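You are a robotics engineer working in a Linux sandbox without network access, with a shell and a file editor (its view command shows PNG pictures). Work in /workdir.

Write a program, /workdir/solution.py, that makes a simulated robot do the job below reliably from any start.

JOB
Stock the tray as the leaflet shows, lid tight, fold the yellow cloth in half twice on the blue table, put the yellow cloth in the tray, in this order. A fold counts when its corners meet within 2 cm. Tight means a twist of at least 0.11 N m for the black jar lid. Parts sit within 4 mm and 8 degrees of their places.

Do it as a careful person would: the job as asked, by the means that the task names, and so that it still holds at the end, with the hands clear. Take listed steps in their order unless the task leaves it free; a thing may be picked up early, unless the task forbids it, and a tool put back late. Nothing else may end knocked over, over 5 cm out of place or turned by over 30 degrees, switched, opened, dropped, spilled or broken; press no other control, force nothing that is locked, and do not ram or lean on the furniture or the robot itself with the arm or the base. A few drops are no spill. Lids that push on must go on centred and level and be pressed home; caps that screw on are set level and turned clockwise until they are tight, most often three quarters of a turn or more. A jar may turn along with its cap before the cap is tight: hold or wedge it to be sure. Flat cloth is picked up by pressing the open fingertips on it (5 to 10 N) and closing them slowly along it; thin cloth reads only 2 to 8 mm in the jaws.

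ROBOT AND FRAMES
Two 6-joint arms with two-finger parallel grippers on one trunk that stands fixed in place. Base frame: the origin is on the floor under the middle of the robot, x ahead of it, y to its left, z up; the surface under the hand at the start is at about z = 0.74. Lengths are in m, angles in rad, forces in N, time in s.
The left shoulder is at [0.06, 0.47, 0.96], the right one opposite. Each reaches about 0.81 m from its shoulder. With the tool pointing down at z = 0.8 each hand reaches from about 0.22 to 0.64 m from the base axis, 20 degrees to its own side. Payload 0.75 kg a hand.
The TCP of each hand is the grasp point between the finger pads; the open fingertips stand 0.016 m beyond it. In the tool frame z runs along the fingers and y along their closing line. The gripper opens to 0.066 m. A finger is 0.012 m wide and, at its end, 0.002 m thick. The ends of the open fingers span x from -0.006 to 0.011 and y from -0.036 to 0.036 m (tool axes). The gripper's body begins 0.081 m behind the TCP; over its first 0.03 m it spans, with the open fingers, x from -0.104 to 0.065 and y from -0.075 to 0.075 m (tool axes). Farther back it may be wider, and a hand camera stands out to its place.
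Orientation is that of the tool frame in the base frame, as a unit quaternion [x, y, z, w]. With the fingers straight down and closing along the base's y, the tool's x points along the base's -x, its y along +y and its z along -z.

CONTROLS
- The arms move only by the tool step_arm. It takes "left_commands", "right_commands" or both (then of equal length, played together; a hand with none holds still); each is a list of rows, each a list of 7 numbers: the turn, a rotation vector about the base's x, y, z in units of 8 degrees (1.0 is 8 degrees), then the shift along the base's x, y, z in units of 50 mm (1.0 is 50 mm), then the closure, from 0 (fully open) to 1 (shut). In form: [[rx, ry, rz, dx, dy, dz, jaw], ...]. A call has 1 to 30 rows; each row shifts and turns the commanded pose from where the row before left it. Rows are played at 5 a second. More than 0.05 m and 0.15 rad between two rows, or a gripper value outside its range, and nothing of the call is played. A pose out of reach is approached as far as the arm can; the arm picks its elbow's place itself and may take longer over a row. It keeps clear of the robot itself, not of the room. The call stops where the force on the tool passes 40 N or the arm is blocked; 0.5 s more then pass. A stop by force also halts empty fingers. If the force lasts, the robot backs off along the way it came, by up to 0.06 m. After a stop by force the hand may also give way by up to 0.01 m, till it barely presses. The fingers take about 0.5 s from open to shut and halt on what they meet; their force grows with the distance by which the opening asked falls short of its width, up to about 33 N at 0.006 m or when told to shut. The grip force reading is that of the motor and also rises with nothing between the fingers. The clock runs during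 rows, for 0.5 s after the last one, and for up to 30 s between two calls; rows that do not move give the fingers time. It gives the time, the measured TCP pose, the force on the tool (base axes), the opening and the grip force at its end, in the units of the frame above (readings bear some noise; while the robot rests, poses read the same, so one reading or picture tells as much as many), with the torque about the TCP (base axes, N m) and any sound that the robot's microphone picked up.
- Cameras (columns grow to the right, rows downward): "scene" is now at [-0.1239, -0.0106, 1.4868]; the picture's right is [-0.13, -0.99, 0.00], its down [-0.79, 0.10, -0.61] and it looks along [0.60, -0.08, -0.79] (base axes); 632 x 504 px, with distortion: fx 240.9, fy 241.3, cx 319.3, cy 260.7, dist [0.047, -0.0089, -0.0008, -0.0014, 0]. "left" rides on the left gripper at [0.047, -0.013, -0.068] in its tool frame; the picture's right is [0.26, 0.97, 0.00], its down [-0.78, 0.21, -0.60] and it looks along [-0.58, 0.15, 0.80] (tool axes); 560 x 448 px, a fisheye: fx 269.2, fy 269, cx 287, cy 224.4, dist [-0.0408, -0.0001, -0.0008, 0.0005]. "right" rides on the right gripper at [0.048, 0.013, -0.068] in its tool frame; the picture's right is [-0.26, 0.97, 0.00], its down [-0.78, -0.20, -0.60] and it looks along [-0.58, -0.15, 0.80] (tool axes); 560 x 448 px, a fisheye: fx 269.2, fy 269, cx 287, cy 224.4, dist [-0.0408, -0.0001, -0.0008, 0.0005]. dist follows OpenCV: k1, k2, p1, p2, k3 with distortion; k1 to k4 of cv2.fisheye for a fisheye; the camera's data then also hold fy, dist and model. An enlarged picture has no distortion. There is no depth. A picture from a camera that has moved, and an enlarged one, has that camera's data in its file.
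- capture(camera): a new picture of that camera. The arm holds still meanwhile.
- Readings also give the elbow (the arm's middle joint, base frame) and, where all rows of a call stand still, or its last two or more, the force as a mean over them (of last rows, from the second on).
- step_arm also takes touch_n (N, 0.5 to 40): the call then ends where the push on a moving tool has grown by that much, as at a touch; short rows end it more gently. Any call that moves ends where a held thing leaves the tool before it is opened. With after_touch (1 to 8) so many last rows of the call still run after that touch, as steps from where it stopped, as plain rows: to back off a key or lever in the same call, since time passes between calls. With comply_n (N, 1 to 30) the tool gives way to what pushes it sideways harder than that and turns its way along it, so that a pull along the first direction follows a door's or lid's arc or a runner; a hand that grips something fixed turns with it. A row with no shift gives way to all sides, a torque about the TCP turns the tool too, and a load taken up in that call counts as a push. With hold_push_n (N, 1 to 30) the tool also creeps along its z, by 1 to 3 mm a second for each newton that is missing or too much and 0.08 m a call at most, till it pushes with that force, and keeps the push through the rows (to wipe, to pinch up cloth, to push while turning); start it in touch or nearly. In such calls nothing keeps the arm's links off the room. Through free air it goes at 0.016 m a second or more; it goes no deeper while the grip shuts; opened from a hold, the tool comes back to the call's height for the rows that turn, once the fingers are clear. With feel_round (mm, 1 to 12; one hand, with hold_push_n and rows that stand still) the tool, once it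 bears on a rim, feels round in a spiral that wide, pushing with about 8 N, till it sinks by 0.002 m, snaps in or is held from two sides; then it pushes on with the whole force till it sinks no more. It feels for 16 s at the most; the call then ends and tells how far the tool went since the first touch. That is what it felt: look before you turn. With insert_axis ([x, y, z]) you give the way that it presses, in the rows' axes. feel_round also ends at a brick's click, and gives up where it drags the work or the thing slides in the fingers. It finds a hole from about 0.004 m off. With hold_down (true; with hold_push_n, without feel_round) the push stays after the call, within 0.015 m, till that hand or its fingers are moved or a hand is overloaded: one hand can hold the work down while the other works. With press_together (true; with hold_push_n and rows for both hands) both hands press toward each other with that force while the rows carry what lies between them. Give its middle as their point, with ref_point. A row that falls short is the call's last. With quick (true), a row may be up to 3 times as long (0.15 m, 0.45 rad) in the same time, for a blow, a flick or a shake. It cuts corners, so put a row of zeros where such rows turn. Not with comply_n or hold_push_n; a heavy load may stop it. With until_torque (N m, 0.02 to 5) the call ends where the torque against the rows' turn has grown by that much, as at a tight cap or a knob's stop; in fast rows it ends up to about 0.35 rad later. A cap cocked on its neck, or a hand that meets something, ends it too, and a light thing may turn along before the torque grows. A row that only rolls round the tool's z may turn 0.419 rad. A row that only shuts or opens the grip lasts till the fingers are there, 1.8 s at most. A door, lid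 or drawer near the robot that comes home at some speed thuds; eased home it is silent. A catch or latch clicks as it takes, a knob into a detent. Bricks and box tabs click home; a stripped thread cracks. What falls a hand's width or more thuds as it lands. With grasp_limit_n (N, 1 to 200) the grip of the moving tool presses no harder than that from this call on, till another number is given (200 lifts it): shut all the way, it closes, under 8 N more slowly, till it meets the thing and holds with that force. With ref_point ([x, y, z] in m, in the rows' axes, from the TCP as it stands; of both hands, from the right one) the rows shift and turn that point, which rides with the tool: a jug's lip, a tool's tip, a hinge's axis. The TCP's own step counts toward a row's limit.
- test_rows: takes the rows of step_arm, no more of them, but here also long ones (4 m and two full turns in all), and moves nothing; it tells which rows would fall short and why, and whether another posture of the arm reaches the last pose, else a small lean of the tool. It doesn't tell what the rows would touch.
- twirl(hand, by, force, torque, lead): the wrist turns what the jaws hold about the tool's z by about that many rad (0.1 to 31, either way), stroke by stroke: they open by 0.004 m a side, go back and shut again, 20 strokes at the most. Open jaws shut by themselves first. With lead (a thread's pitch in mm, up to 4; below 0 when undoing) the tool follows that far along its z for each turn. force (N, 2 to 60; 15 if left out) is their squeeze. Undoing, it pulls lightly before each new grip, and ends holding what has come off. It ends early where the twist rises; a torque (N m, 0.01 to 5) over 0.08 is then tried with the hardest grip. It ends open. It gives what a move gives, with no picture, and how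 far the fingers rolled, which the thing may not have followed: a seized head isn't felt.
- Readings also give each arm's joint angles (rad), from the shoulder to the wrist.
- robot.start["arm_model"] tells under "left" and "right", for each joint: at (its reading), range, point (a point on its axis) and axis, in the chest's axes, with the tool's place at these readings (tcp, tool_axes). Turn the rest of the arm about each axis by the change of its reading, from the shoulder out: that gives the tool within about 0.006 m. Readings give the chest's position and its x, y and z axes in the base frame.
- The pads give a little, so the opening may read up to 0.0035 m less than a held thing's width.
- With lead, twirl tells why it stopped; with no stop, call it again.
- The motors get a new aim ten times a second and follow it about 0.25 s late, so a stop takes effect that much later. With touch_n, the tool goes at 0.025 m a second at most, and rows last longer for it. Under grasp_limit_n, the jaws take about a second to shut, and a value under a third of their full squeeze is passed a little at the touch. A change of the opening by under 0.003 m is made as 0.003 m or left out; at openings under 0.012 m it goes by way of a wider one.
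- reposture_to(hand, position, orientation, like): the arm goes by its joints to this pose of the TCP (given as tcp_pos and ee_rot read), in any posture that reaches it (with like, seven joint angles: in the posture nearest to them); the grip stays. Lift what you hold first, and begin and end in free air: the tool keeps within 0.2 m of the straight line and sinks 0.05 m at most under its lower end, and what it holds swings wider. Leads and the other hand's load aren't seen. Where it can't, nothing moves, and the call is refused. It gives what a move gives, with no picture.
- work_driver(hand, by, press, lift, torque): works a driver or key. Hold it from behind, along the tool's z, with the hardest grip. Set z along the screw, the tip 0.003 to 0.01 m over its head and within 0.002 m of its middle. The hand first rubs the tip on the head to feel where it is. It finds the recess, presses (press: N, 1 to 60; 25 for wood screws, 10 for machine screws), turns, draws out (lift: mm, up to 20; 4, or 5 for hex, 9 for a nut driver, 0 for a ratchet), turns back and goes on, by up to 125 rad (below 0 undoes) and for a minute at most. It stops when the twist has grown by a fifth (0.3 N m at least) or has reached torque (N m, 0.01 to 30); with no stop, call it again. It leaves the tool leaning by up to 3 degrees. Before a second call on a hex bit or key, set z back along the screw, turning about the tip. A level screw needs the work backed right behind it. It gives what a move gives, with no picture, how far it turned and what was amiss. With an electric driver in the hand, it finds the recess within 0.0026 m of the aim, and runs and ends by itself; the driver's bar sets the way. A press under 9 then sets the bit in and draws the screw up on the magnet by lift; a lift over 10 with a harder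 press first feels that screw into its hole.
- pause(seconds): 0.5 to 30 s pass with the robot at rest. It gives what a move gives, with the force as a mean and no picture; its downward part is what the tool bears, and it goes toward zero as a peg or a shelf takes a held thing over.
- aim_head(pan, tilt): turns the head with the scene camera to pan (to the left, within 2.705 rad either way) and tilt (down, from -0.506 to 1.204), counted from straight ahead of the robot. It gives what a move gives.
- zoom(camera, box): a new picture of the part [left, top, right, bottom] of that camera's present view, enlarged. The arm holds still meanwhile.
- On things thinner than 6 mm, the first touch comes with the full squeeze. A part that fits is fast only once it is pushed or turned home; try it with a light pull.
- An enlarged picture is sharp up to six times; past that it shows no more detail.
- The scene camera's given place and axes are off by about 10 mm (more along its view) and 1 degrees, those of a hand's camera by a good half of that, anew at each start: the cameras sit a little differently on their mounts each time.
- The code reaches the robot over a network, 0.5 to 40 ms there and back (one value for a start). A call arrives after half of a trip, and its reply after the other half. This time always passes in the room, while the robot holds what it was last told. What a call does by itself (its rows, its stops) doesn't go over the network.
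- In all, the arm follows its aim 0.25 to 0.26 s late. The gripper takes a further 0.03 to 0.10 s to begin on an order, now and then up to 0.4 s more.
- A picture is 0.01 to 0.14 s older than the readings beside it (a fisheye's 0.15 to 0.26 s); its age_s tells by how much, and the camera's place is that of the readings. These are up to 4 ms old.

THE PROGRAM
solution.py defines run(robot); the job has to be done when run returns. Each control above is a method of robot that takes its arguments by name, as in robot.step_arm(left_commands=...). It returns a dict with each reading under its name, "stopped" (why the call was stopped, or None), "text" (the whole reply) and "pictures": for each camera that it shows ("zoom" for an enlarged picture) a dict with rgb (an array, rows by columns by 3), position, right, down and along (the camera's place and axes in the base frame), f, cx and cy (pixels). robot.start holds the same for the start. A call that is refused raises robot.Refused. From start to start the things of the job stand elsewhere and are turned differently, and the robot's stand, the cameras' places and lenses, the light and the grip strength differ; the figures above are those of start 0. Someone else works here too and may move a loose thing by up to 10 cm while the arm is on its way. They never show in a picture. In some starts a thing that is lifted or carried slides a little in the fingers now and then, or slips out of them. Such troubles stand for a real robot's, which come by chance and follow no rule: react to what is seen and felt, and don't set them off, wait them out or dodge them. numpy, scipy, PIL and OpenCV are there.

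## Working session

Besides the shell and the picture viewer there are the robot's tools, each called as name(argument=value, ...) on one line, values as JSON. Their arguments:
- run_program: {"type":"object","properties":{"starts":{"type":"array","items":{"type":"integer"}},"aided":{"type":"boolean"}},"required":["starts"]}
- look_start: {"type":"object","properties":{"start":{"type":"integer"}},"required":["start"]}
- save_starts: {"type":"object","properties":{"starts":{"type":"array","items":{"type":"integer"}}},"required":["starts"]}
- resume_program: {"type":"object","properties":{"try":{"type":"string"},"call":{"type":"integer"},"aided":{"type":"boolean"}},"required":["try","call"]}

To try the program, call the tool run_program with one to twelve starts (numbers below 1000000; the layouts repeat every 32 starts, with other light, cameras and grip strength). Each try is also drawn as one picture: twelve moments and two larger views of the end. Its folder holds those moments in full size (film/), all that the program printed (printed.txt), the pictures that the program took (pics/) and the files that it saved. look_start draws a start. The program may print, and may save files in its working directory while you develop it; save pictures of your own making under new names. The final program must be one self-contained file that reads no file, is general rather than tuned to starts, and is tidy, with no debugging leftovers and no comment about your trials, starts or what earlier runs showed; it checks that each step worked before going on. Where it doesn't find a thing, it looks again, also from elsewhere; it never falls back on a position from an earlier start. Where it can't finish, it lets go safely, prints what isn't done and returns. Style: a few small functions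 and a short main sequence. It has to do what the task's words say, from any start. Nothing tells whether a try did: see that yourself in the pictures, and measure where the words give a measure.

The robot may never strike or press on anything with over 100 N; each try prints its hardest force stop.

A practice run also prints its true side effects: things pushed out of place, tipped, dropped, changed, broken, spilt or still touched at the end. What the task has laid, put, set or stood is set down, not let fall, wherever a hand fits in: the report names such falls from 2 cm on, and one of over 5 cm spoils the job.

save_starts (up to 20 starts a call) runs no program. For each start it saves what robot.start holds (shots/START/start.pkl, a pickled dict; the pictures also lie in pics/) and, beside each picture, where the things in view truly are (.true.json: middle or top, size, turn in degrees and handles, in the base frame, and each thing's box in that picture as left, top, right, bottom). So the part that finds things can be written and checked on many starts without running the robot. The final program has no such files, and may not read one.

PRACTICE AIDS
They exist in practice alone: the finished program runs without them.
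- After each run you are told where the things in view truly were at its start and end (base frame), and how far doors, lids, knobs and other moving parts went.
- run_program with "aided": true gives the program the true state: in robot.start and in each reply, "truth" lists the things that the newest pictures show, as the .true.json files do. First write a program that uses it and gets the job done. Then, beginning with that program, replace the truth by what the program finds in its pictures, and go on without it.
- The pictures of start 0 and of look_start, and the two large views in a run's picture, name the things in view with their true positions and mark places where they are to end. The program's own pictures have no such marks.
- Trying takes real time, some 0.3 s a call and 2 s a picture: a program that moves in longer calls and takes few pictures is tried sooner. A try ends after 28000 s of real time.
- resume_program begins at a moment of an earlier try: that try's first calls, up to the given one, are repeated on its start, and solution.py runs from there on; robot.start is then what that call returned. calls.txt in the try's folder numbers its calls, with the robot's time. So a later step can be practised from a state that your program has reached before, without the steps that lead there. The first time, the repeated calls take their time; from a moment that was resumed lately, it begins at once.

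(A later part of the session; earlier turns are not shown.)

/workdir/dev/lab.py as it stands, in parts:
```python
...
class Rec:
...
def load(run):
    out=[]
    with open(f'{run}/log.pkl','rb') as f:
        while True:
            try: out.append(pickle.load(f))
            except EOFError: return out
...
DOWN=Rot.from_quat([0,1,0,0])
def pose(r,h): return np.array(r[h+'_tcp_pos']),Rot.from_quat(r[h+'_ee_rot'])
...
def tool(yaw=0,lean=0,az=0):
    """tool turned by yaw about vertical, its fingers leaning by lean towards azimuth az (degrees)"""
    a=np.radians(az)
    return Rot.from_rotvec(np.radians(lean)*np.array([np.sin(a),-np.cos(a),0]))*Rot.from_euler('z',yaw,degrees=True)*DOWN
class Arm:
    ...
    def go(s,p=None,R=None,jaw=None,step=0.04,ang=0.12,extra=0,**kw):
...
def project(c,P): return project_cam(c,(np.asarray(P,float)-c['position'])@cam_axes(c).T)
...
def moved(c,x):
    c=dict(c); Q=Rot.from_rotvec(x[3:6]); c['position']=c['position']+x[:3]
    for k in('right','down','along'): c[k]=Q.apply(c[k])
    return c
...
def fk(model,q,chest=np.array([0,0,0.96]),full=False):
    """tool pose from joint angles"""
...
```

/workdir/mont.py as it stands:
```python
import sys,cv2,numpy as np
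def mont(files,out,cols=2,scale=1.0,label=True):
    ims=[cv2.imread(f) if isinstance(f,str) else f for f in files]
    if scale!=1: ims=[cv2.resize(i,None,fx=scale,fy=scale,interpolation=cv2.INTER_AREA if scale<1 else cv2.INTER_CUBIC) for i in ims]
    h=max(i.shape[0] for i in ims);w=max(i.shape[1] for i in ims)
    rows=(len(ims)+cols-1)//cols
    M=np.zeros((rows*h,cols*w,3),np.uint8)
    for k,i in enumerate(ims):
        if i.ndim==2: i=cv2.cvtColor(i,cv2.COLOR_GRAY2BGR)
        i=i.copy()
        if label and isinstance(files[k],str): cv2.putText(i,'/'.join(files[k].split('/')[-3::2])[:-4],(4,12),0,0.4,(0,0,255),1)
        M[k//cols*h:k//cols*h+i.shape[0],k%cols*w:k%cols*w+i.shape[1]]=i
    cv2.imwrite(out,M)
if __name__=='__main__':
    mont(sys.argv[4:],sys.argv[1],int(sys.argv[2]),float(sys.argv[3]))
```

```bash
cd /workdir && cat > dev/calib3.py <<'E'
import sys; sys.path.insert(0,'dev'); sys.path.insert(0,'.')
from lab import *
from scipy.optimize import least_squares
g=pickle.load(open('dev/g.pkl','rb'))
def geo(o,g):
    P=o['P']+o['N']*g[:11][o['G']][:,None]
    for i in range(4): P[o['G']==i,:2]+=g[11+2*i:13+2*i]
    return P,np.where(o['G']<4,g[19],np.where(o['G']==7,g[21],g[20]))
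def res(o,x):
    P,b=geo(o,g); return ((project(moved(o['c'],x),P)-o['e'])*o['m']).sum(1)+b
J=[0,1,3,4,5,6]
def prep(run,h):
    F=[o for o in pickle.load(open(run+'/fits.pkl','rb')) if o['h']==h and len(o['res'])>(150 if h=='right' else 120)]
    M=load(run)[0][3]['arm_model'][h]
    for o in F:
        s=least_squares(lambda x:res(o,x),o['x'],loss='cauchy',f_scale=.4,x_scale=[.001]*3+[.005]*3); o['x']=s.x
        Jx=np.stack([(res(o,o['x']+e*1e-6)-s.fun)/1e-6 for e in np.eye(6)],1)
        C=np.linalg.inv(Jx.T@Jx)*0.6**2+np.diag([1e-4]*3+[5e-4]*3)**2; o['W']=np.linalg.cholesky(np.linalg.inv(C)).T; o['sd']=np.sqrt(np.diag(C))
        o['q']=np.array(o['r'][h+'_joint angles']); o['p'],o['Q']=pose(o['r'],h); o['T0'],o['R0'],o['pts'],o['axs']=fk(M,o['q'],full=True)
        pts,axs=o['pts'],o['axs']
        # gravity torques: upper arm, forearm, hand
        ms=[(0.8,(pts[1]+pts[2])/2,1),(0.32,(pts[2]*2+pts[4])/3,2),(0.41,(pts[2]+pts[4]*2)/3,3),(0.12,pts[4],4),(0.6,o['p']+o['Q'].apply([-0.01,0,-0.1]),5)]
        o['tq']=np.array([sum(m*axs[j]@np.cross(c-pts[j],[0,0,-9.81]) for m,c,k in ms if k>=j) for j in range(6)])
    return F,M
def resid(F,M,z,mode):
    out=[]
    for o in F:
        c=o['c'];p,Q=o['p'],o['Q'];x=o['x']
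        dq=np.zeros(7); dq[J]=z[:6]
        if 's' in mode: dq[J]+=z[12:18]*o['tq']
        if 'b' in mode: dq[J]+=z[18:24]*np.tanh(o['tq']/0.05)
        if 'g' in mode: dq[J]+=z[24:30]*(o['q'][J]-np.mean([f['q'][J] for f in F],0))
        T1,R1=fk(M,o['q']+dq); D=R1*o['R0'].inv(); pt=p+T1-o['T0']; Qt=D*Q
        if 'B' in mode:
            B=Rot.from_rotvec(z[33:36]); pt=o['pts'][1]+B.apply(pt-o['pts'][1])+z[30:33]; Qt=B*Qt
        cp=pt+Qt.apply(Q.inv().apply(c['position']-p)+z[6:9]); cR=Qt*Rot.from_rotvec(z[9:12])*Q.inv()
        out.append(np.r_[(cp-c['position']-x[:3]),cR.as_rotvec()-x[3:]])
    return np.array(out)
if __name__=='__main__':
  for r in (1,2,3):
    F,M=prep(f'runs/007_start{r}','right')
    print(r,len(F),'sd',np.mean([o['sd'] for o in F],0)*[1e3,1e3,1e3,57,57,57])
    for mode in ('','s','sb','sB','sg'):
        pri=np.r_[[.1]*6,[.01]*3,[.02]*3,[.05]*6,[.02]*6,[.05]*6,[.01]*3,[.02]*3]
        s=least_squares(lambda z:np.r_[np.concatenate([o['W']@e for o,e in zip(F,resid(F,M,z,mode))]),z/pri],np.zeros(36),loss='soft_l1',x_scale=pri,max_nfev=15)
        z=s.x; E=resid(F,M,z,mode)*[1e3,1e3,1e3,57,57,57]
        print(f' {mode:3} cost {s.cost:.0f} rms',np.round(E.std(0),2),'off',np.round(np.degrees(z[:6]),1),'mount',np.round(z[6:9]*1000,1),np.round(np.degrees(z[9:12]),1),*[np.round(z[a:a+6]*1000,1) for k,a in zip('sbgB',(12,18,24,30)) if k in mode])
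E
time python3 dev/calib3.py
```

```text
1 30 sd [0.4457 0.5572 0.2631 0.1143 0.0811 0.0696]
     cost 844 rms [0.65 1.37 0.81 0.2  0.24 0.21] off [ 1.4  0.7 -0.4 -4.9  0.7  1.4] mount [-1.4 -1.8  0.6] [ 0.2 -0.1  0.1]
 s   cost 840 rms [0.66 1.44 0.81 0.22 0.23 0.2 ] off [ 1.3  0.8 -0.1 -4.8  0.8  1.4] mount [-1.3 -1.7  0.7] [ 0.2 -0.1  0.1] [-0.  -0.1 -2.9 -2.   0.  -0.1]
 sb  cost 829 rms [0.66 1.4  0.81 0.24 0.22 0.2 ] off [ 1.3  0.8 -0.1 -4.8  0.8  1.4] mount [-1.1 -1.8  0.6] [ 0.2 -0.   0.1] [-0.  -0.1 -3.  -1.9  0.1 -0.1] [-0.   0.6 -0.  -1.2 -0.2 -0.4]
 sB  cost 81 rms [0.34 0.82 0.35 0.16 0.08 0.09] off [ 1.6  0.6 -0.4 -5.3  1.6  2.2] mount [-1.9 -2.5  3.1] [0.2 0.  0.1] [-0.  -1.  -0.8  2.6 -5.3 -0.1] [ 2.1  4.3 -0.9 -4.5  0.9  1.1]
 sg  cost 1072 rms [0.84 1.44 0.75 0.25 0.28 0.2 ] off [ 1.1  0.5 -0.  -4.7  0.8  1. ] mount [-0.9 -1.9  0.5] [ 0.2 -0.1  0.1] [-0.   0.7 -2.5 -1.7 -0.2 -0.1] [-3.6 -2.4  2.8  2.1 -0.2  1.9]
2 31 sd [0.4424 0.5661 0.257  0.1141 0.0807 0.0688]
     cost 103 rms [0.33 0.51 0.39 0.08 0.09 0.06] off [-1.   0.  -0.3  2.4  0.9 -0.7] mount [-3.5  0.9  1. ] [0.3 0.2 0.4]
 s   cost 75 rms [0.31 0.51 0.31 0.09 0.08 0.07] off [-1.   0.3 -0.   2.4  0.8 -0.4] mount [-3.3  0.7  0.4] [0.3 0.2 0.1] [  0.   -0.6  -1.6 -10.6   3.  -32.6]
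 sb  cost 74 rms [0.31 0.51 0.3  0.09 0.08 0.07] off [-1.   0.3  0.   2.4  0.8 -0.4] mount [-3.3  0.7  0.4] [0.3 0.2 0.1] [  0.   -0.6  -1.9 -12.9  -0.9  -3.2] [ 0.   0.2  0.   0.5  0.4 -1.8]
 sB  cost 39 rms [0.32 0.34 0.21 0.05 0.05 0.06] off [-1.  -0.6  0.3  2.3  0.9  0.1] mount [-3.   0.6 -1.2] [ 0.4  0.2 -0.2] [ -0.    0.6  -1.1  -7.4  -4.  -15.4] [ 2.6 -0.6 -3.3  3.2  1.   3. ]
 sg  cost 69 rms [0.33 0.51 0.32 0.09 0.08 0.06] off [-1.  -0.2  0.2  2.4  0.8 -0.2] mount [-3.2  0.5 -0.2] [ 0.3  0.2 -0. ] [  0.    1.   -2.8  -6.3  -0.7 -14.7] [-3.  -9.3 -1.   1.6 -0.9 -0.3]
3 31 sd [0.4778 0.5971 0.2736 0.1182 0.0843 0.069 ]
     cost 186 rms [0.71 0.89 0.65 0.12 0.13 0.07] off [ 0.1 -0.7  1.  -0.4 -1.3  1.1] mount [ 4.  -5.6 -9.2] [-0.7 -0.1  0.1]
 s   cost 311 rms [1.1  1.19 0.32 0.16 0.19 0.07] off [ 0.2 -2.   1.7 -0.4 -1.3  1.2] mount [ 3.5 -4.9 -7.9] [-0.6 -0.   0.1] [ 0.   2.7 -3.1  3.6  9.   0.4]
 sb  cost 224 rms [0.79 0.78 0.36 0.16 0.09 0.09] off [ 0.4 -1.5  1.8 -0.6 -1.5  1.4] mount [  3.8  -7.2 -10.4] [-0.9 -0.1  0.1] [ 0.   2.4 -3.9  2.3  2.5  0.2] [ 0.  -1.1  1.2  0.1 -1.3  0.6]
 sB  cost 385 rms [1.49 1.69 0.79 0.21 0.39 0.09] off [ 0.1 -1.3  0.9 -0.2 -1.4  1. ] mount [ 3.6 -4.2 -4.1] [-0.3  0.   0.1] [ 0.   0.8 -0.2  1.6  6.   0.3] [-2.1 -1.1  2.   1.3 -0.4  0.1]
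 sg  cost 351 rms [1.45 1.3  0.56 0.2  0.36 0.12] off [ 0.1 -1.8  0.9 -0.2 -0.9  1. ] mount [ 3.5 -4.1 -4. ] [-0.3 -0.   0.1] [-0.   1.1  0.9  1.9  2.8  0.2] [ 13.   10.5   1.   -2.5 -13.7   1.1]
real	1m10.368s
user	1m8.732s
sys	0m0.115s
```

```bash
cd /workdir && cat > dev/calib4.py <<'E'
from calib3 import *
def gn(f,z,it=5):
    for _ in range(it):
        r=f(z); Jm=np.stack([(f(z+e*1e-6)-r)/1e-6 for e in np.eye(len(z))],1); w=1/(1+(r/3)**2)**.5
        z=z-np.linalg.lstsq(Jm*w[:,None],r*w,rcond=None)[0]
    return z,f(z),np.sqrt(np.diag(np.linalg.inv(Jm.T@Jm)))
for r in (1,2,3):
    F,M=prep(f'runs/007_start{r}','right')
    print(r)
    for mode in ('','s','B','sB','sbB','sg'):
        pri=np.r_[[.1]*6,[.01]*3,[.02]*3,[.05]*6,[.02]*6,[.05]*6,[.01]*3,[.02]*3]
        z,rr,sd=gn(lambda z:np.r_[np.concatenate([o['W']@e for o,e in zip(F,resid(F,M,z,mode))]),z/pri],np.zeros(36),4)
        E=resid(F,M,z,mode)*[1e3,1e3,1e3,57,57,57]
        print(f' {mode:3} {(rr**2).sum():.0f} rms',np.round(E.std(0),2),'off',np.round(np.degrees(z[:6]),1),'mount',np.round(z[6:9]*1000,1),np.round(np.degrees(z[9:12]),1),*[np.round(z[a:a+6]*1000,1) for k,a in zip('sbgB',(12,18,24,30)) if k in mode])
E
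time python3 dev/calib4.py
```

```text
1
     1299 rms [0.71 0.97 0.82 0.18 0.13 0.1 ] off [ 2.   0.9 -1.3 -5.5  1.8  1.8] mount [-2.7 -1.4  3.5] [0.3 0.1 0.9]
 s   588 rms [0.74 0.96 0.42 0.19 0.14 0.09] off [ 1.9  1.7 -1.3 -5.4  1.9  1.9] mount [-2.3 -1.5  4. ] [0.3 0.1 0.7] [ 0.  -2.1 -0.6  1.3 -1.5 82.6]
 B   226 rms [0.42 0.69 0.33 0.13 0.06 0.09] off [ 1.5 -0.6 -0.3 -5.4  1.7  2.1] mount [-1.7 -2.5  3.2] [ 0.2 -0.   0.2] [ 3.4  5.5 -1.8 -8.6  9.1  1.1]
 sB  214 rms [0.4  0.7  0.33 0.13 0.06 0.09] off [ 1.5 -0.7  0.  -5.3  1.7  1.9] mount [-1.8 -2.4  2.4] [0.2 0.  0.4] [ 0.   0.  -1.8 -4.  -5.9 -6.8] [ 3.6  5.3 -2.9 -9.5 10.1  0.8]
 sbB 213 rms [0.4  0.7  0.33 0.13 0.06 0.09] off [ 1.5 -0.7  0.  -5.3  1.7  1.9] mount [-1.8 -2.4  2.4] [0.2 0.  0.3] [ 0.   0.1 -1.7 -3.9 -4.  -3.5] [ 0.  -0.5  0.  -0.1 -0.2 -0.3] [ 3.6  5.3 -3.  -9.5 10.3  0.8]
 sg  537 rms [0.66 0.9  0.45 0.18 0.14 0.09] off [ 1.9  0.4 -0.8 -5.4  1.8  2. ] mount [-2.1 -1.6  3.3] [0.3 0.1 0.6] [ -0.    1.8  -3.7  -7.5   1.9 147.3] [ -5.2 -20.2  -1.3  -7.2   0.3  -0.9]
2
     354 rms [0.34 0.52 0.4  0.09 0.09 0.06] off [-0.9  0.  -0.3  2.3  0.9 -0.8] mount [-3.5  1.   0.9] [0.3 0.2 0.6]
 s   230 rms [0.31 0.51 0.31 0.09 0.08 0.07] off [-1.   0.3 -0.   2.4  0.8 -0.5] mount [-3.4  0.7  0.5] [0.3 0.2 0.2] [ -0.   -0.5  -1.7 -10.1   3.2 -26.2]
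 B   118 rms [0.32 0.38 0.23 0.06 0.06 0.06] off [-1.1  0.1 -0.1  2.3  0.8  0.1] mount [-3.   0.7  0.2] [ 0.4  0.2 -0.2] [ 1.8 -1.  -1.   5.3 -2.4  4.5]
 sB  108 rms [0.32 0.34 0.21 0.05 0.05 0.06] off [-1.  -0.6  0.3  2.3  0.9  0.1] mount [-3.   0.6 -1.1] [ 0.3  0.2 -0.2] [ -0.    0.6  -1.   -7.1  -3.8 -13.7] [ 2.6 -0.6 -3.2  3.3  1.   4. ]
 sbB 107 rms [0.31 0.34 0.21 0.05 0.05 0.06] off [-1.  -0.6  0.3  2.3  0.9  0.1] mount [-3.   0.6 -1.1] [ 0.3  0.2 -0.2] [ 0.   0.6 -1.1 -8.3 -4.1 -4.8] [ 0.  -0.4  0.2  0.2  0.  -0.5] [ 2.7 -0.6 -3.3  3.2  1.   4. ]
 sg  208 rms [0.34 0.5  0.33 0.08 0.08 0.06] off [-1.  -0.3  0.2  2.4  0.8 -0.2] mount [-3.2  0.5 -0.1] [ 0.3  0.2 -0. ] [ 0.   1.4 -3.3 -5.4  1.3 -8.7] [ -3.1 -11.1  -0.7   1.7  -0.2  -0.3]
3
     747 rms [0.57 0.82 0.57 0.13 0.1  0.08] off [ 0.2 -0.5  0.9 -0.4 -1.3  0.8] mount [  4.4  -5.9 -10. ] [-0.8 -0.2  0.4]
 s   387 rms [0.54 0.7  0.26 0.12 0.1  0.06] off [ 0.2 -1.2  1.  -0.5 -1.5  0.9] mount [  4.1  -5.8 -10.4] [-0.8 -0.1  0.5] [  0.    1.8  -0.2  -2.1  -3.2 -75.8]
 B   215 rms [0.35 0.51 0.23 0.07 0.06 0.07] off [ 0.5  0.8  0.2 -0.4 -1.3  1.2] mount [  3.5  -6.4 -10.1] [-0.9  0.   0. ] [ -3.8  -1.    1.    2.5 -13.6  -5.4]
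 sB  186 rms [0.32 0.47 0.22 0.07 0.05 0.06] off [ 0.4  0.2  0.6 -0.4 -1.3  1.2] mount [  3.5  -6.4 -11.2] [-0.9  0.   0. ] [  0.    0.5  -2.   -7.9  -0.2 -41.2] [ -3.2  -0.6  -0.8   0.1 -10.2  -4.6]
 sbB 181 rms [0.31 0.47 0.23 0.07 0.05 0.06] off [ 0.4  0.3  0.7 -0.4 -1.3  1.2] mount [  3.5  -6.4 -11.1] [-0.9  0.   0. ] [-0.   0.4 -2.4 -8.2 -7.8 -2.9] [ 0.   0.2  0.5  0.2  0.9 -2.4] [ -3.3  -0.7  -0.7   0.2 -10.7  -4.6]
 sg  333 rms [0.45 0.66 0.21 0.11 0.09 0.07] off [ 0.2  0.7  0.1 -0.5 -1.4  1. ] mount [  4.1  -5.9 -10.5] [-0.9 -0.1  0.4] [  -0.    -3.8    5.2   -3.7  -13.  -126.4] [ 3.3 26.5 -0.4  2.2 -3.9  1. ]
real	0m29.794s
user	0m29.037s
sys	0m0.170s
```

```bash
cd /workdir && cat >> dev/lab.py <<'E'

def rodr(v): return cv2.Rodrigues(np.asarray(v,float))[0]
def rlog(R): return Rot.from_matrix(R).as_rotvec()
class Kin:
    def __init__(s,m):
        J=[0,1,3,4,5,6]; s.at=np.array(m['at'])[J]; s.pt=np.array(m['point'])[J]+[0,0,.96]; a=np.array(m['axis'])[J]; s.ax=a/np.linalg.norm(a,axis=1)[:,None]
        s.tcp=np.array(m['tcp'])+[0,0,.96]; s.R=Rot.from_matrix(np.array(m['tool_axes']).T).as_matrix()
    def fk(s,q):
        R=np.eye(3);t=np.zeros(3);P=[];A=[]
        for p,a,d in zip(s.pt,s.ax,q-s.at):
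            P.append(R@p+t);A.append(R@a);Q=rodr(a*d);t=t+R@(p-Q@p);R=R@Q
        T=R@s.tcp+t;A=np.array(A)
        return T,R@s.R,np.vstack([np.cross(A,T-np.array(P)).T,A.T]),np.array(P)
    def ik(s,p,R,q):
        q=np.array(q,float)
        for _ in range(30):
            T,Q,Jm,_=s.fk(q);e=np.r_[p-T,rlog(R@Q.T)]
            if abs(e).max()<1e-6:break
            d=np.linalg.solve(Jm.T@Jm+1e-6*np.eye(6),Jm.T@e);q+=d*min(1,.3/abs(d).max())
        return q
def joints(r,h): return np.delete(r[h+'_joint angles'],2)
E
cat > dev/fric.py <<'E'
import sys; sys.path.insert(0,'dev')
from lab import *
import matplotlib
E
python3 dev/fric.py; cat > dev/fric.py <<'E'
import sys; sys.path.insert(0,'dev')
from lab import *
run=sys.argv[1];h='right'
log=load(run);K=Kin(log[0][3]['arm_model'][h]);p,R=pose(log[0][3],h);R=R.as_matrix();q=joints(log[0][3],h);qm0=q
for n,name,kw,r in log[1:]:
    if name!='step_arm' or h+'_commands' not in kw: continue
    for row in kw[h+'_commands']:
        p=p+np.array(row[3:6])*.05;R=rodr(np.array(row[:3])*np.radians(8))@R;qq=K.ik(p,R,q)
        if np.any(row[:6]): dl=qq-q
        q=qq
    qm=joints(r,h)
    T,Q,Jm,P=K.fk(qm)
    print(n,'err',np.round((qm-q)*1000).astype(int),'last',np.round(dl*1000).astype(int),'moved',np.round((qm-qm0)*1000).astype(int),'r',round(np.hypot(*(P[4]-P[1])[:2]),2));qm0=qm
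E
python3 dev/fric.py runs/006_start1 | awk 'NR>1' ; python3 dev/fric.py runs/007_start2 | tail -14
```

```text
4 err [ -3 -18   5  10   6  -3] last [-87  24  22   1 -47 -86] moved [ 0  0  0  0 -2 -1] r 0.4
5 err [ -3 -18   5  10   6  -3] last [-87  24  22   1 -47 -86] moved [0 0 0 0 0 0] r 0.4
6 err [ -3 -18   7  10   6  -3] last [-87  24  22   1 -47 -86] moved [0 0 2 0 0 0] r 0.4
7 err [ -2 -16  11  10   5  -1] last [-1  3 -4  0  1 -1] moved [0 5 0 0 0 0] r 0.4
8 err [ -1 -15  13  10   3  -2] last [-1  3 -4  0  1 -1] moved [ 0  3 -2  0  0 -2] r 0.4
9 err [ -2 -14  15  10   2  -3] last [-1  3 -4  0  1 -1] moved [-2  4 -2  0  0 -2] r 0.41
10 err [ -1 -15  14  10   1  -4] last [-1  3 -4  0  1 -1] moved [ 0  2 -5  0  0 -2] r 0.41
11 err [ -2 -15  13  10   0  -4] last [-1  3 -4  0  1 -1] moved [-2  3 -5  0  0 -1] r 0.41
12 err [ -3 -16  17  10  -1  -5] last [-1  3 -4  0  1 -1] moved [-2  2  0  0  0 -2] r 0.41
13 err [ -5 -15  15  10   0  -7] last [ 2  1 -2  0  1  2] moved [ 0  2 -4  0  2  0] r 0.41
14 err [ -7 -15  17  10  -1  -7] last [ 2  1 -2  0  1  2] moved [0 1 0 0 0 2] r 0.41
15 err [ -7 -15  16  10  -1  -9] last [ 2  1 -2  0  1  2] moved [ 2  2 -3  0  0  0] r 0.41
16 err [ -9 -16  16  10  -2 -11] last [ 2  1 -2  0  1  2] moved [ 0  0 -2  0  0  0] r 0.41
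17 err [ -7 -16  16  10  -3 -12] last [ 2  1 -2  0  1  2] moved [ 4  2 -2  0  0  1] r 0.41
18 err [ -9 -17  15  10   0  -9] last [ 2  1 -2  0  1  2] moved [ 1  0 -3  0  3  6] r 0.41
19 err [ -5 -16  13  10   3  -8] last [ 0  1  2  0 -3  0] moved [4 2 0 0 0 1] r 0.41
20 err [ -5 -16   9  10   6  -8] last [ 0  1  2  0 -3  0] moved [ 0  1 -2  0  0  0] r 0.41
21 err [ -5 -15   7  10   6  -8] last [ 0  1  2  0 -3  0] moved [ 0  2  0  0 -3  0] r 0.41
22 err [ -5 -16   5  10   7  -8] last [ 0  1  2  0 -3  0] moved [ 0  0  0  0 -2  0] r 0.41
23 err [ -5 -13   5  10   6  -8] last [ 0  1  2  0 -3  0] moved [ 0  4  2  0 -4  0] r 0.41
24 err [ -5 -14   5  10   4  -8] last [ 0  1  2  0 -3  0] moved [ 0  0  2  0 -5  0] r 0.41
25 err [ -5 -13   7  10   1  -8] last [ 0 -1 -2  0  3  0] moved [0 0 0 0 0 0] r 0.41
26 err [ -5 -12   9  10   0  -8] last [ 0 -1 -2  0  3  0] moved [0 0 0 0 2 0] r 0.41
27 err [ -5 -11  11  10  -1  -8] last [ 0 -1 -2  0  3  0] moved [0 0 0 0 2 0] r 0.41
28 err [ -5 -10  13  10  -1  -8] last [ 0 -1 -2  0  3  0] moved [0 0 0 0 3 0] r 0.41
29 err [-5 -9 13 10  0 -8] last [ 0 -1 -2  0  3  0] moved [ 0  0 -2  0  4  0] r 0.41
30 err [-5 -8 13 10 -2 -8] last [ 0 -1 -2  0  3  0] moved [ 0  0 -2  0  1  0] r 0.41
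31 err [-2 11  0 10  6 -3] last [ -6 -25  37   0 -11  -6] moved [-4 -6 23  0 -3 -1] r 0.41
33 err [ -3 -18  17  12   0  -4] last [ -23   98 -102    0    4  -23] moved [ -78  255 -250    2  -23  -79] r 0.48
35 err [ -3 -18  42  10 -22  -7] last [  24  120 -188    0   68   24] moved [  80  320 -445   -2  128   77] r 0.55
37 err [ -2 -25  50  10 -18  -2] last [ -8  74 -57   0 -16  -8] moved [-16 134 -92   0 -37 -12] r 0.57
39 err [ -2  -3  53  10 -26  -2] last [  0 -22 -26   0  48   0] moved [  0   0 -23   0  40   0] r 0.57
41 err [ -5 -15  25  17  -4  -8] last [   0    5    5    0   -9 -105] moved [  -3   10   -2    7  -26 -529] r 0.57
43 err [ -3  -9  50   4 -32  -4] last [  0   0   0   0   0 116] moved [   2    6   26  -12  -28 1051] r 0.57
45 err [ -2  16  22  11  -9 -13] last [  -3  -32   70   11  -90 -114] moved [   5 -180  391   -7 -454 -522] r 0.52
47 err [-11   2  30  21  -8 -15] last [-60  13 -26 -11  78 -56] moved [-253  -14  -17   23  288 -253] r 0.52
49 err [-12   9  12 -14 -22   9] last [  13   -8   73 -774  -20  778] moved [   82  -288   702 -1695  -958  1682] r 0.39
51 err [ -4 -18  24  14  -8 -10] last [ 16  22 -43  62 122 -22] moved [  147   -37  -227  1688   782 -1455] r 0.43
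53 err [ -6   1  11  14  -1 -17] last [ 49 -73 115   0 -43  49] moved [ 125 -209  363    0 -141  120] r 0.34
55 err [ -3 -22  21   9  -8 -11] last [  61   60 -100    0   40   61] moved [ 208  141 -257   -4   95  211] r 0.4
57 err [-10 -13   9  24  14 -22] last [   0    0    0    0    0 -116] moved [   -7     9   -12    14    23 -1057] r 0.41
59 err [ -5   6   6  16  -1 -14] last [-32 -10  -2   0  12  84] moved [-271 -110   44   -8   67  778] r 0.39
61 err [ -5   6   6  16  -1 -14] last [-32 -10  -2   0  12  84] moved [0 0 0 0 0 0] r 0.39
63 err [ -5   6   7  14  -1 -14] last [-32 -10  -2   0  12  84] moved [ 0  0  1 -2  0  0] r 0.39
51 err [-10  -4  -9  30   5 -34] last [ 58 -60  52 -52  -3 -22] moved [ 445 -605  625 -498 -220 -340] r 0.27
53 err [ -7 -16  19  10  -9  -6] last [ -45  133 -185   84  111  -15] moved [-314  603 -739  511  323 -260] r 0.46
55 err [ -3  21 -21  18  40  -9] last [ -40  -12   26   41  -20 -176] moved [ -290  -200   393   175  -344 -1489] r 0.38
57 err [ -8  -4  -1  19  17 -14] last [  33   50 -101  -18  109  139] moved [ 164  132 -330 -166  368  658] r 0.44
59 err [  3 -14  18   7 -14 -11] last [  46   68 -100  -29   94  115] moved [ 494  255 -337 -426  321 1224] r 0.51
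61 err [ -6   4 -14  22  30  -9] last [ -47   14  -27   44   32 -160] moved [ -485  -201   203   428  -234 -1657] r 0.46
63 err [-11  28 -23  19  40  -4] last [-93 -73 105  75 -63 -88] moved [-98 -50  97  72 -52 -83] r 0.44
65 err [ -2 -13  17  14  -1  -8] last [ 14  21 -10  -4  -5 127] moved [ 170  124   30  -79 -166 1295] r 0.46
67 err [ -4  25 -21  29  29 -20] last [  -6  -18   20    2  -19 -121] moved [  -21  -121   143   -42  -122 -1037] r 0.43
69 err [ 10 -13  16 -13  -6  12] last [ -6   2  -8   9   7 104] moved [ -53   54 -183   16  223 2094] r 0.45
71 err [ -1 -12   8  15  -5  -4] last [ 31  11 -15 -32  20 -83] moved [ 295  149 -260 -267  343 -804] r 0.5
73 err [ -2  25 -13  24  32  -4] last [ -55    2   -7   40   13 -171] moved [ -476  -239   342   302  -288 -1552] r 0.43
75 err [-1  7 11 15 -3 -8] last [  5  -6  21  15 -30 104] moved [  23  -39  182  234 -241 1335] r 0.4
77 err [  2   3 -10  21  12   3] last [ -82  -76   -2  -33   75 -133] moved [-379 -649  218 -236  490 -640] r 0.24Traceback (most recent call last):
  File "/workdir/dev/fric.py", line 3, in <module>
    import matplotlib
ModuleNotFoundError: No module named 'matplotlib'
```

```bash
cd /workdir && cat > solution.py <<'E'
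import sys; sys.path.insert(0,'/workdir/dev')
from lab import *
def run(robot):
    rb=Rec(robot); L=Arm(rb,'left'); A=Arm(rb,'right')
    K=Kin(robot.start['arm_model']['right'])
    L.go([0.28,0.41,1.1],DOWN)
    A.go([0.4,-0.28,0.9],DOWN)
    out=[]
    for p,R in (([0.565,-0.21,0.84],DOWN),([0.36,-0.28,0.83],DOWN),([0.57,-0.33,0.85],tool(0,25,15))):
        A.go(p,R); q0=K.ik(A.p,A.R.as_matrix(),joints(rb.last,'right')); sg=np.array([.5,1,-1.4,.8,1,.8])
        for d in [-40]+list(range(-32,25,4))+list(range(20,-33,-4))+list(range(-28,1,4))+list(range(1,9,1)):
            q=q0+sg*d*1e-3; T,Q,_,_=K.fk(q); A.go(T,Rot.from_matrix(Q)); out.append((q-q0,joints(rb.last,'right')-q0))
    pickle.dump(np.array(out),open('hyst.pkl','wb'))
E
```

```text
(no output)
```

run_program(starts=[2,3])

```text
start 2: the program ran to its end; ended at 113 s after 143 calls; force stops 0; side effects: none; picture: runs/008_start2/film.png
truly, at the start (base frame, m): white tester jar middle [0.544, 0.084, 0.766], turned 114.0 degrees; tester spray middle [0.508, 0.185, 0.779], turned 75.0 degrees; orange roll-on middle [0.28, 0.043, 0.775], turned -27.0 degrees; massage stick middle [0.412, -0.047, 0.749], turned -74.0 degrees; black jar lid middle [0.459, 0.07, 0.747], turned -119.0 degrees; yellow cloth middle [0.57, 0.298, 0.758], its own corners [[0.517, 0.238, 0.741], [0.494, 0.38, 0.742], [0.631, 0.268, 0.755], [0.627, 0.163, 0.741]], 28% lying open; blue table top [0.546, 0.018, 0.74], turned 90.0 degrees; tray top [0.416, -0.282, 0.746], turned -90.0 degrees; wooden tray middle [0.45, -0.282, 0.755], turned -90.0 degrees; tray leaflet middle [0.746, -0.186, 0.873], turned -91.0 degrees
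truly, at the end (base frame, m): white tester jar middle [0.544, 0.084, 0.766], turned 114.0 degrees; tester spray middle [0.508, 0.185, 0.779], turned 75.0 degrees; orange roll-on middle [0.28, 0.043, 0.775], turned -27.0 degrees; massage stick middle [0.412, -0.047, 0.749], turned -74.0 degrees; black jar lid middle [0.459, 0.07, 0.747], turned -119.0 degrees; yellow cloth middle [0.57, 0.298, 0.758], its own corners [[0.517, 0.238, 0.741], [0.494, 0.38, 0.742], [0.631, 0.268, 0.755], [0.627, 0.163, 0.741]], 28% lying open; blue table top [0.546, 0.018, 0.74], turned 90.0 degrees; tray top [0.416, -0.282, 0.746], turned -90.0 degrees; wooden tray middle [0.45, -0.282, 0.755], turned -90.0 degrees; tray leaflet middle [0.746, -0.186, 0.873], turned -91.0 degrees; balm tin middle [0.551, -0.565, 0.749], turned -90.0 degrees; soap middle [0.461, -0.56, 0.75], turned -6.0 degrees; spray carton middle [0.346, -0.56, 0.756], turned -6.0 degrees; gift box inner wall middle [0.446, -0.673, 0.741], turned to -0.0 degrees (shut 90.0, open 0.0); gift box wall top middle [0.446, -0.7, 0.741], turned to -0.0 degrees (shut 90.0, open 0.0); gift box left front ear middle [0.567, -0.726, 0.741], turned to -0.0 degrees (shut 90.0, open 0.0)
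truly, parts that move: gift box inner wall turns from 90 (shut) to 0 (open) degrees: -0 at the start, -0 to -0 on the way, -0 at the end; gift box wall top turns from 90 (shut) to 0 (open) degrees: -0 at the start, -0 to -0 on the way, -0 at the end; gift box right front ear turns from 90 (shut) to 0 (open) degrees: -0 at the start, -0 to -0 on the way, -0 at the end; gift box front wall turns from 90 (shut) to 0 (open) degrees: -0 at the start, -0 to -0 on the way, -0 at the end; gift box left front ear turns from 90 (shut) to 0 (open) degrees: -0 at the start, -0 to -0 on the way, -0 at the end

start 3: the program ran to its end; ended at 111 s after 143 calls; force stops 0; side effects: none; picture: runs/008_start3/film.png
truly, at the start (base frame, m): white tester jar middle [0.498, 0.133, 0.766], turned 73.0 degrees; tester spray middle [0.442, 0.022, 0.779], turned -59.0 degrees; orange roll-on middle [0.492, -0.109, 0.775], turned 145.0 degrees; massage stick middle [0.376, -0.092, 0.749], turned -107.0 degrees; black jar lid middle [0.315, 0.026, 0.747], turned -125.0 degrees; yellow cloth middle [0.529, 0.352, 0.758], its own corners [[0.484, 0.29, 0.741], [0.429, 0.433, 0.753], [0.563, 0.338, 0.778], [0.616, 0.258, 0.743]], 29% lying open; blue table top [0.546, 0.018, 0.74], turned 90.0 degrees; tray top [0.416, -0.282, 0.746], turned -90.0 degrees; wooden tray middle [0.45, -0.282, 0.755], turned -90.0 degrees; tray leaflet middle [0.739, -0.124, 0.873], turned -89.0 degrees
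truly, at the end (base frame, m): white tester jar middle [0.498, 0.133, 0.766], turned 73.0 degrees; tester spray middle [0.442, 0.022, 0.779], turned -59.0 degrees; orange roll-on middle [0.492, -0.109, 0.775], turned 145.0 degrees; massage stick middle [0.376, -0.092, 0.749], turned -107.0 degrees; black jar lid middle [0.315, 0.026, 0.747], turned -125.0 degrees; yellow cloth middle [0.529, 0.352, 0.758], its own corners [[0.484, 0.29, 0.741], [0.429, 0.433, 0.753], [0.563, 0.338, 0.778], [0.616, 0.258, 0.743]], 29% lying open; blue table top [0.546, 0.018, 0.74], turned 90.0 degrees; tray top [0.416, -0.282, 0.746], turned -90.0 degrees; wooden tray middle [0.45, -0.282, 0.755], turned -90.0 degrees; balm tin middle [0.551, -0.565, 0.749], turned -90.0 degrees; tray leaflet middle [0.739, -0.124, 0.873], turned -89.0 degrees; soap middle [0.461, -0.56, 0.75], turned -6.0 degrees; spray carton middle [0.346, -0.56, 0.756], turned -6.0 degrees; gift box inner wall middle [0.446, -0.673, 0.741], turned to -0.0 degrees (shut 90.0, open 0.0); gift box wall top middle [0.446, -0.7, 0.741], turned to -0.0 degrees (shut 90.0, open 0.0); gift box left front ear middle [0.567, -0.726, 0.741], turned to -0.0 degrees (shut 90.0, open 0.0)
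truly, parts that move: gift box inner wall turns from 90 (shut) to 0 (open) degrees: -0 at the start, -0 to -0 on the way, -0 at the end; gift box wall top turns from 90 (shut) to 0 (open) degrees: -0 at the start, -0 to -0 on the way, -0 at the end; gift box right front ear turns from 90 (shut) to 0 (open) degrees: -0 at the start, -0 to -0 on the way, -0 at the end; gift box left front ear turns from 90 (shut) to 0 (open) degrees: -0 at the start, -0 to -0 on the way, -0 at the end
```

```bash
cd /workdir && python3 - <<'E'
import pickle,numpy as np,cv2
im=np.full((3*220,6*220,3),255,np.uint8)
for s,col in ((2,(255,0,0)),(3,(0,0,255))):
    H=pickle.load(open(f'runs/008_start{s}/hyst.pkl','rb'))*1000; H=H.reshape(3,-1,2,6)
    for a in range(3):
        for j in range(6):
            o=np.array([j*220+110,a*220+110])
            for g in range(-40,41,20):
                cv2.line(im,tuple(o+[-100,g*2]),tuple(o+[100,g*2]),(220,220,220) if g else (0,0,0)); cv2.line(im,tuple(o+[g*2,-100]),tuple(o+[g*2,100]),(220,220,220) if g else (0,0,0))
for s,col in ((2,(255,0,0)),(3,(0,0,255))):
    H=pickle.load(open(f'runs/008_start{s}/hyst.pkl','rb'))*1000; H=H.reshape(3,-1,2,6)
    for a in range(3):
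        for j in range(6):
            o=np.array([j*220+110,a*220+110])
            p=np.int32(o+np.stack([H[a,:,0,j]*2,-H[a,:,1,j]*2],1)); cv2.polylines(im,[p],False,col,1,cv2.LINE_AA)
cv2.imwrite('/tmp/m.png',im)
E
```

```text
(no output)
```

View /tmp/m.png

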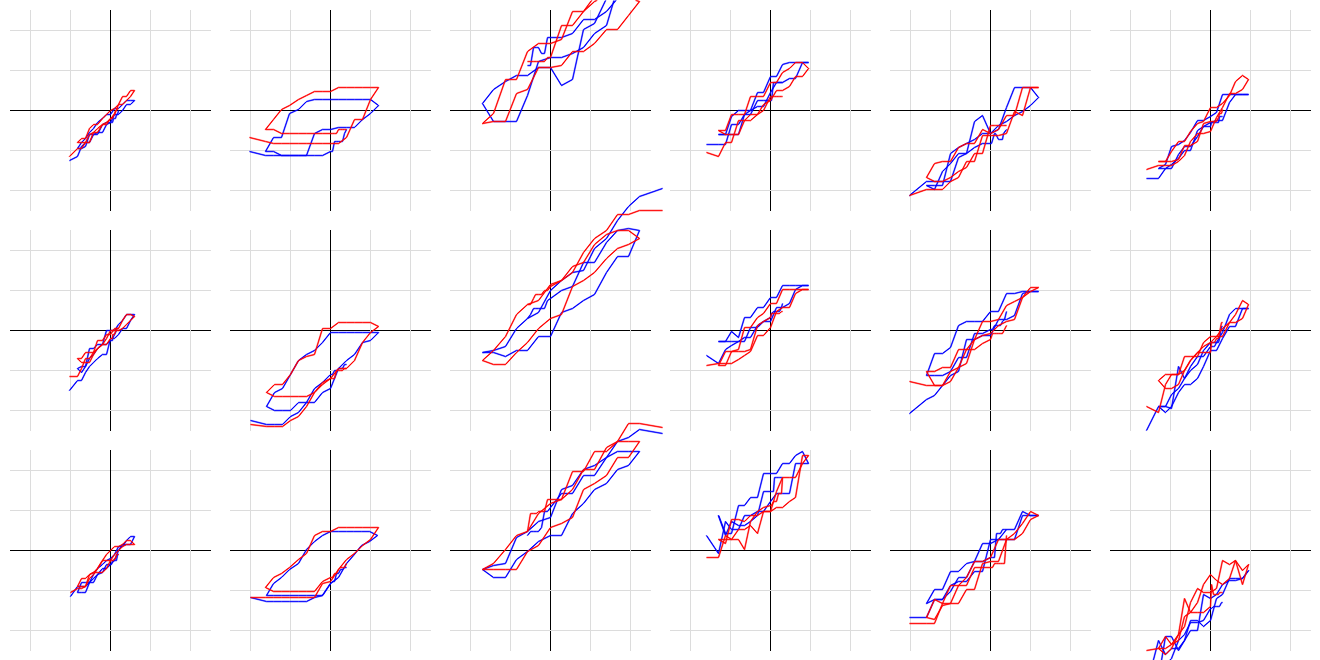

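```bash
mkdir -p /workdir/src && cd /workdir && cat > src/10_geometry.py <<'E'
import cv2
import numpy as np
from scipy.spatial.transform import Rotation

TABLE = 0.74  # height of the table top; the arms are calibrated against it
UP = np.array([0.0, 0.0, 1.0])


class Trouble(Exception):
    """A step could not be done."""


# ---------------------------------------------------------------- geometry

def unit(v):
    v = np.asarray(v, float)
    return v / (np.linalg.norm(v, axis=-1, keepdims=True) + 1e-12)


def length(v):
    return np.linalg.norm(v, axis=-1)


def frame(at=(0, 0, 0), turn=(0, 0, 0)):
    """4 x 4 pose from a place and a rotation vector."""
    pose = np.eye(4)
    pose[:3, :3] = cv2.Rodrigues(np.array(turn, float))[0]
    pose[:3, 3] = at
    return pose


def turn_of(pose):
    return Rotation.from_matrix(pose[:3, :3]).as_rotvec()


def apply(pose, points):
    return np.asarray(points, float) @ pose[:3, :3].T + pose[:3, 3]


def inv(pose):
    return np.linalg.inv(pose)


def shifted(pose, by):
    return frame(by) @ pose


def raised(pose, by):
    return shifted(pose, by * UP)


def nudged(pose, x):
    """The pose shifted by x[:3] and turned about its own origin by x[3:], in base axes."""
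    return frame(pose[:3, 3] + x[:3], x[3:]) @ frame(-pose[:3, 3]) @ pose


def gap(start, end):
    """The nudge that takes start to end."""
    return np.r_[end[:3, 3] - start[:3, 3], turn_of(end @ inv(start))]


def tool(at, heading=0.0, lean=0.0):
    """Tool pose whose fingers point down, leaning by `lean` towards `heading` (degrees)."""
    return frame(at, np.radians(heading) * UP) @ frame(turn=(0, np.radians(180 - lean), 0))


def bearing(v):
    return np.degrees(np.arctan2(v[1], v[0]))


def towards(degrees):
    return np.array([np.cos(np.radians(degrees)), np.sin(np.radians(degrees)), 0.0])


def wrapped(degrees):
    return (degrees + 180) % 360 - 180


def solve(residual, x, spread, rounds=3, tolerance=np.inf):
    """Robust Gauss-Newton with a zero-mean prior; gives the solution and its information."""
    x, spread = np.array(x, float), np.asarray(spread, float)
    for _ in range(rounds):
        r = residual(x)
        slope = np.stack([(residual(x + d) - r) / 1e-4 for d in np.diag(spread * 1e-4)], 1)
        weighted = slope.T / (1 + (r / tolerance) ** 2)
        information = weighted @ slope + np.eye(len(x))
        x -= spread * np.linalg.solve(information, weighted @ r + x / spread)
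    return x, information / np.outer(spread, spread)


E
cat > src/20_view.py <<'E'
# ---------------------------------------------------------------- pictures

def stated_pose(picture):
    pose = frame(picture["position"])
    axes = np.array([picture["right"], picture["down"], picture["along"]]).T
    pose[:3, :3] = Rotation.from_matrix(axes).as_matrix()
    return pose


class View:
    """A picture together with the corrected pose of its camera."""

    def __init__(self, picture, correction):
        self.picture = picture
        self.rgb = np.asarray(picture["rgb"], np.float32)
        self.pose = correction @ stated_pose(picture)
        self.eye = self.pose[:3, 3]

    def project(self, points):
        p = self.picture
        x, y, z = np.moveaxis((np.asarray(points, float) - self.eye) @ self.pose[:3, :3], -1, 0)
        k = p.get("dist")
        if p.get("model") == "fisheye":
            r = np.hypot(x, y) + 1e-12
            angle = np.arctan2(r, z)
            scale = angle * np.polyval([k[3], k[2], k[1], k[0], 1], angle ** 2) / r
            a, b = x * scale, y * scale
        else:
            a, b = x / np.maximum(z, 1e-3), y / np.maximum(z, 1e-3)
            if k is not None:
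                r2 = np.minimum(a * a + b * b, 3.0)
                scale = np.polyval([k[4], k[1], k[0], 1], r2)
                a, b = (a * scale + 2 * k[2] * a * b + k[3] * (r2 + 2 * a * a),
                        b * scale + 2 * k[3] * a * b + k[2] * (r2 + 2 * b * b))
        return np.stack([p["cx"] + p["f"] * a, p["cy"] + p.get("fy", p["f"]) * b], -1)

    def contains(self, pixels):
        size = np.array(self.rgb.shape[1::-1])
        return np.all((pixels > 2) & (pixels < size - 3), axis=-1)


def sample(image, pixels):
    """Bilinear values of an image at an array of pixel positions."""
    count = pixels[..., 0].size
    flat = np.zeros((-count % 1024 + count, 2), np.float32)
    flat[:count] = pixels.reshape(-1, 2)
    values = cv2.remap(image, flat.reshape(-1, 1024, 2), None, cv2.INTER_LINEAR, borderMode=cv2.BORDER_REPLICATE)
    return values.reshape(len(flat), -1)[:count].reshape(pixels.shape[:-1] + image.shape[2:])


def blur(image, sigma):
    return cv2.GaussianBlur(np.asarray(image, np.float32), (0, 0), sigma)


def plane_grid(low, high, step, z):
    xs, ys = (np.arange(a, b, step) for a, b in zip(low, high))
    return np.stack(np.meshgrid(xs, ys, [z], indexing="ij"), -1)[:, :, 0]


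def edge_pixels(view, edges, pose):
    """Picture positions and inward normals of a shape's edge points."""
    points, along, inward = edges[:3]
    at, ahead, inside = (view.project(apply(pose, points + 1e-4 * d)) for d in (0, along, inward))
    normal = unit((ahead - at)[:, ::-1] * [1, -1])
    return at, normal * np.sign(((inside - at) * normal).sum(1))[:, None]


def find_edges(view, shape, pose, reach):
    """For each edge point of the shape, the best matching picture edge within `reach` pixels."""
    edges = shape.edges(apply(inv(pose), view.eye))
    at, normal = edge_pixels(view, edges, pose)
    steps = np.arange(-reach - 1, reach + 1.01, 0.5)
    colours = sample(blur(view.rgb, 0.9), at[:, None] + steps[:, None] * normal[:, None])
    strength = shape.contrast(colours[:, 2:] - colours[:, :-2], colours[:, 1:-1], edges)
    steps = steps[1:-1]
    best = (strength * np.exp(-0.3 * (steps / reach) ** 2)).argmax(1)
    inner = np.clip(best, 1, len(steps) - 2)
    before, peak, after = (strength[np.arange(len(at)), inner + d] for d in (-1, 0, 1))
    offset = steps[inner] + 0.5 * np.clip((after - before) / np.maximum(2 * (2 * peak - before - after), 1e-3), -1, 1)
    seen = view.contains(at) & ~view.hidden(apply(pose, edges[0]))
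    found = seen & (best == inner) & (peak > 4)
    targets = at + (offset + shape.bias(edges))[:, None] * normal
    return edges[0][found], targets[found], normal[found], seen.sum()


def fit_shape(views, shape, place, spread, x=None, reaches=(8, 5, 3, 2)):
    """Fit the parameters of place(x) to picture edges; gives x, its information and the matched share."""
    x = np.zeros(len(spread)) if x is None else x
    for reach in reaches:
        matches = [find_edges(view, shape, place(x), reach) for view in views]

        def residual(x):
            pose = place(x)
            return np.concatenate([((view.project(apply(pose, points)) - targets) * normals).sum(1)
                                   for view, (points, targets, normals, _) in zip(views, matches)]) / 0.8

        x, information = solve(residual, x, spread, 3, max(0.6, reach / 3))
    return x, information, (np.abs(residual(x)) < 1).sum() / max(sum(m[3] for m in matches), 30)


E
python3 - <<'E'
import sys; sys.path.insert(0,'dev')
from lab import *
from mont import mont
# mean finger silhouette over the saved starts
ims=[]
for h in('left','right'):
    acc=0
    for s in range(32):
        d=pickle.load(open(f'shots/{s}/start.pkl','rb')); rgb=d['pictures'][h]['rgb']
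        acc=acc+(rgb.max(2)<75)/32
    ims.append(np.uint8(acc*255))
ims+= [pickle.load(open(f'shots/{s}/start.pkl','rb'))['pictures']['right']['rgb'][:,:,::-1] for s in (3,12)]
mont(ims,'/tmp/m.png',2)
E
```

```text
(no output)
```

View /tmp/m.png

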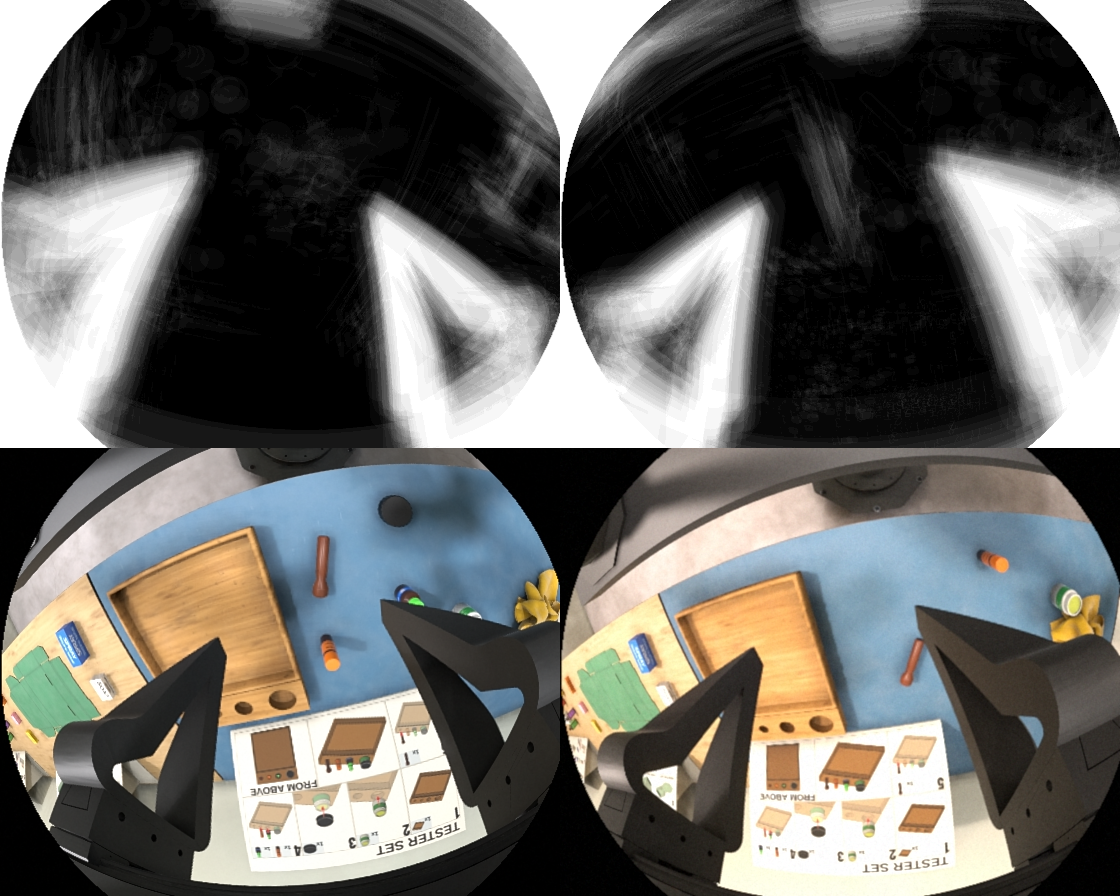

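```bash
cd /workdir && python3 - <<'E'
import sys; sys.path.insert(0,'dev')
from lab import *
from scipy.optimize import least_squares
d=pickle.load(open('shots/3/start.pkl','rb')); c=d['pictures']['right']; p,Q=pose(d,'right')
c=dict(c); M=Rot.from_rotvec(np.radians([-0.9,0,0]))
c['position']=Q.inv().apply(c['position']-p)+[.0035,-.0064,-.0105]
for k in('right','down','along'): c[k]=M.apply(Q.inv().apply(c[k]))
for name,a,b in [('tipnear',(219,190),(384,152)),('tipfar',(226,203),(383,167)),('farbase',(208,399),(467,376)),('holetip',(203,240),(410,196)),('bolt',(145,403),(507,331)),('bolt',(174,417),(499,367)),('knee',(100,272),(515,174)),('innear',(112,315),(500,240))]:
    s=least_squares(lambda v:np.r_[project(c,v*[1,-1,1])-a,project(c,v)-b],[0,.035,0]); print(name,np.round(s.x*1000,1),np.round(s.fun,1))
im=cv2.resize(c['rgb'][120:448,:,::-1],None,fx=2.2,fy=2.2,interpolation=cv2.INTER_CUBIC); im=np.uint8(255*(im/255)**0.6)
V=np.array([[6,33,16],[-6,33,16],[6,36,16],[-6,36,16],[-28,33,-45],[28,33,-45],[22,70,-30],[-22,70,-30],[28,70,-60],[-28,70,-60],[28,33,-81],[-28,33,-81]])/1000
for s in(1,-1):
    for i,u in enumerate(project(c,V*[1,s,1])): cv2.putText(im,'+%d'%i,tuple(np.int32((u-[0,120])*2.2+[-5,4])),0,0.45,(0,0,255))
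cv2.imwrite('/tmp/m.png',im)
E
```

```text
tipnear [-8.5 46.1 50.2] [ 0.1  0.3 -0.1 -0.3]
tipfar [-14.   42.7  43.7] [ 0.   0.1 -0.  -0.1]
farbase [-27.   39.7 -58.9] [-0.7  9.5 -3.4 -8.1]
holetip [-1.  37.6 -4.9] [ 0.2  0.9 -0.2 -0.9]
bolt [ -0.2  41.6 -64. ] [ 1.5 -8.6  3.6  6.7]
bolt [-21.6  48.3 -64.9] [-0.1  0.3 -0.1 -0.3]
knee [ 18.8  57.1 -35.2] [-0.7 -3.5  0.7  3. ]
innear [ 24.7  31.4 -57.3] [-0.  -1.   0.3  0.8]
```

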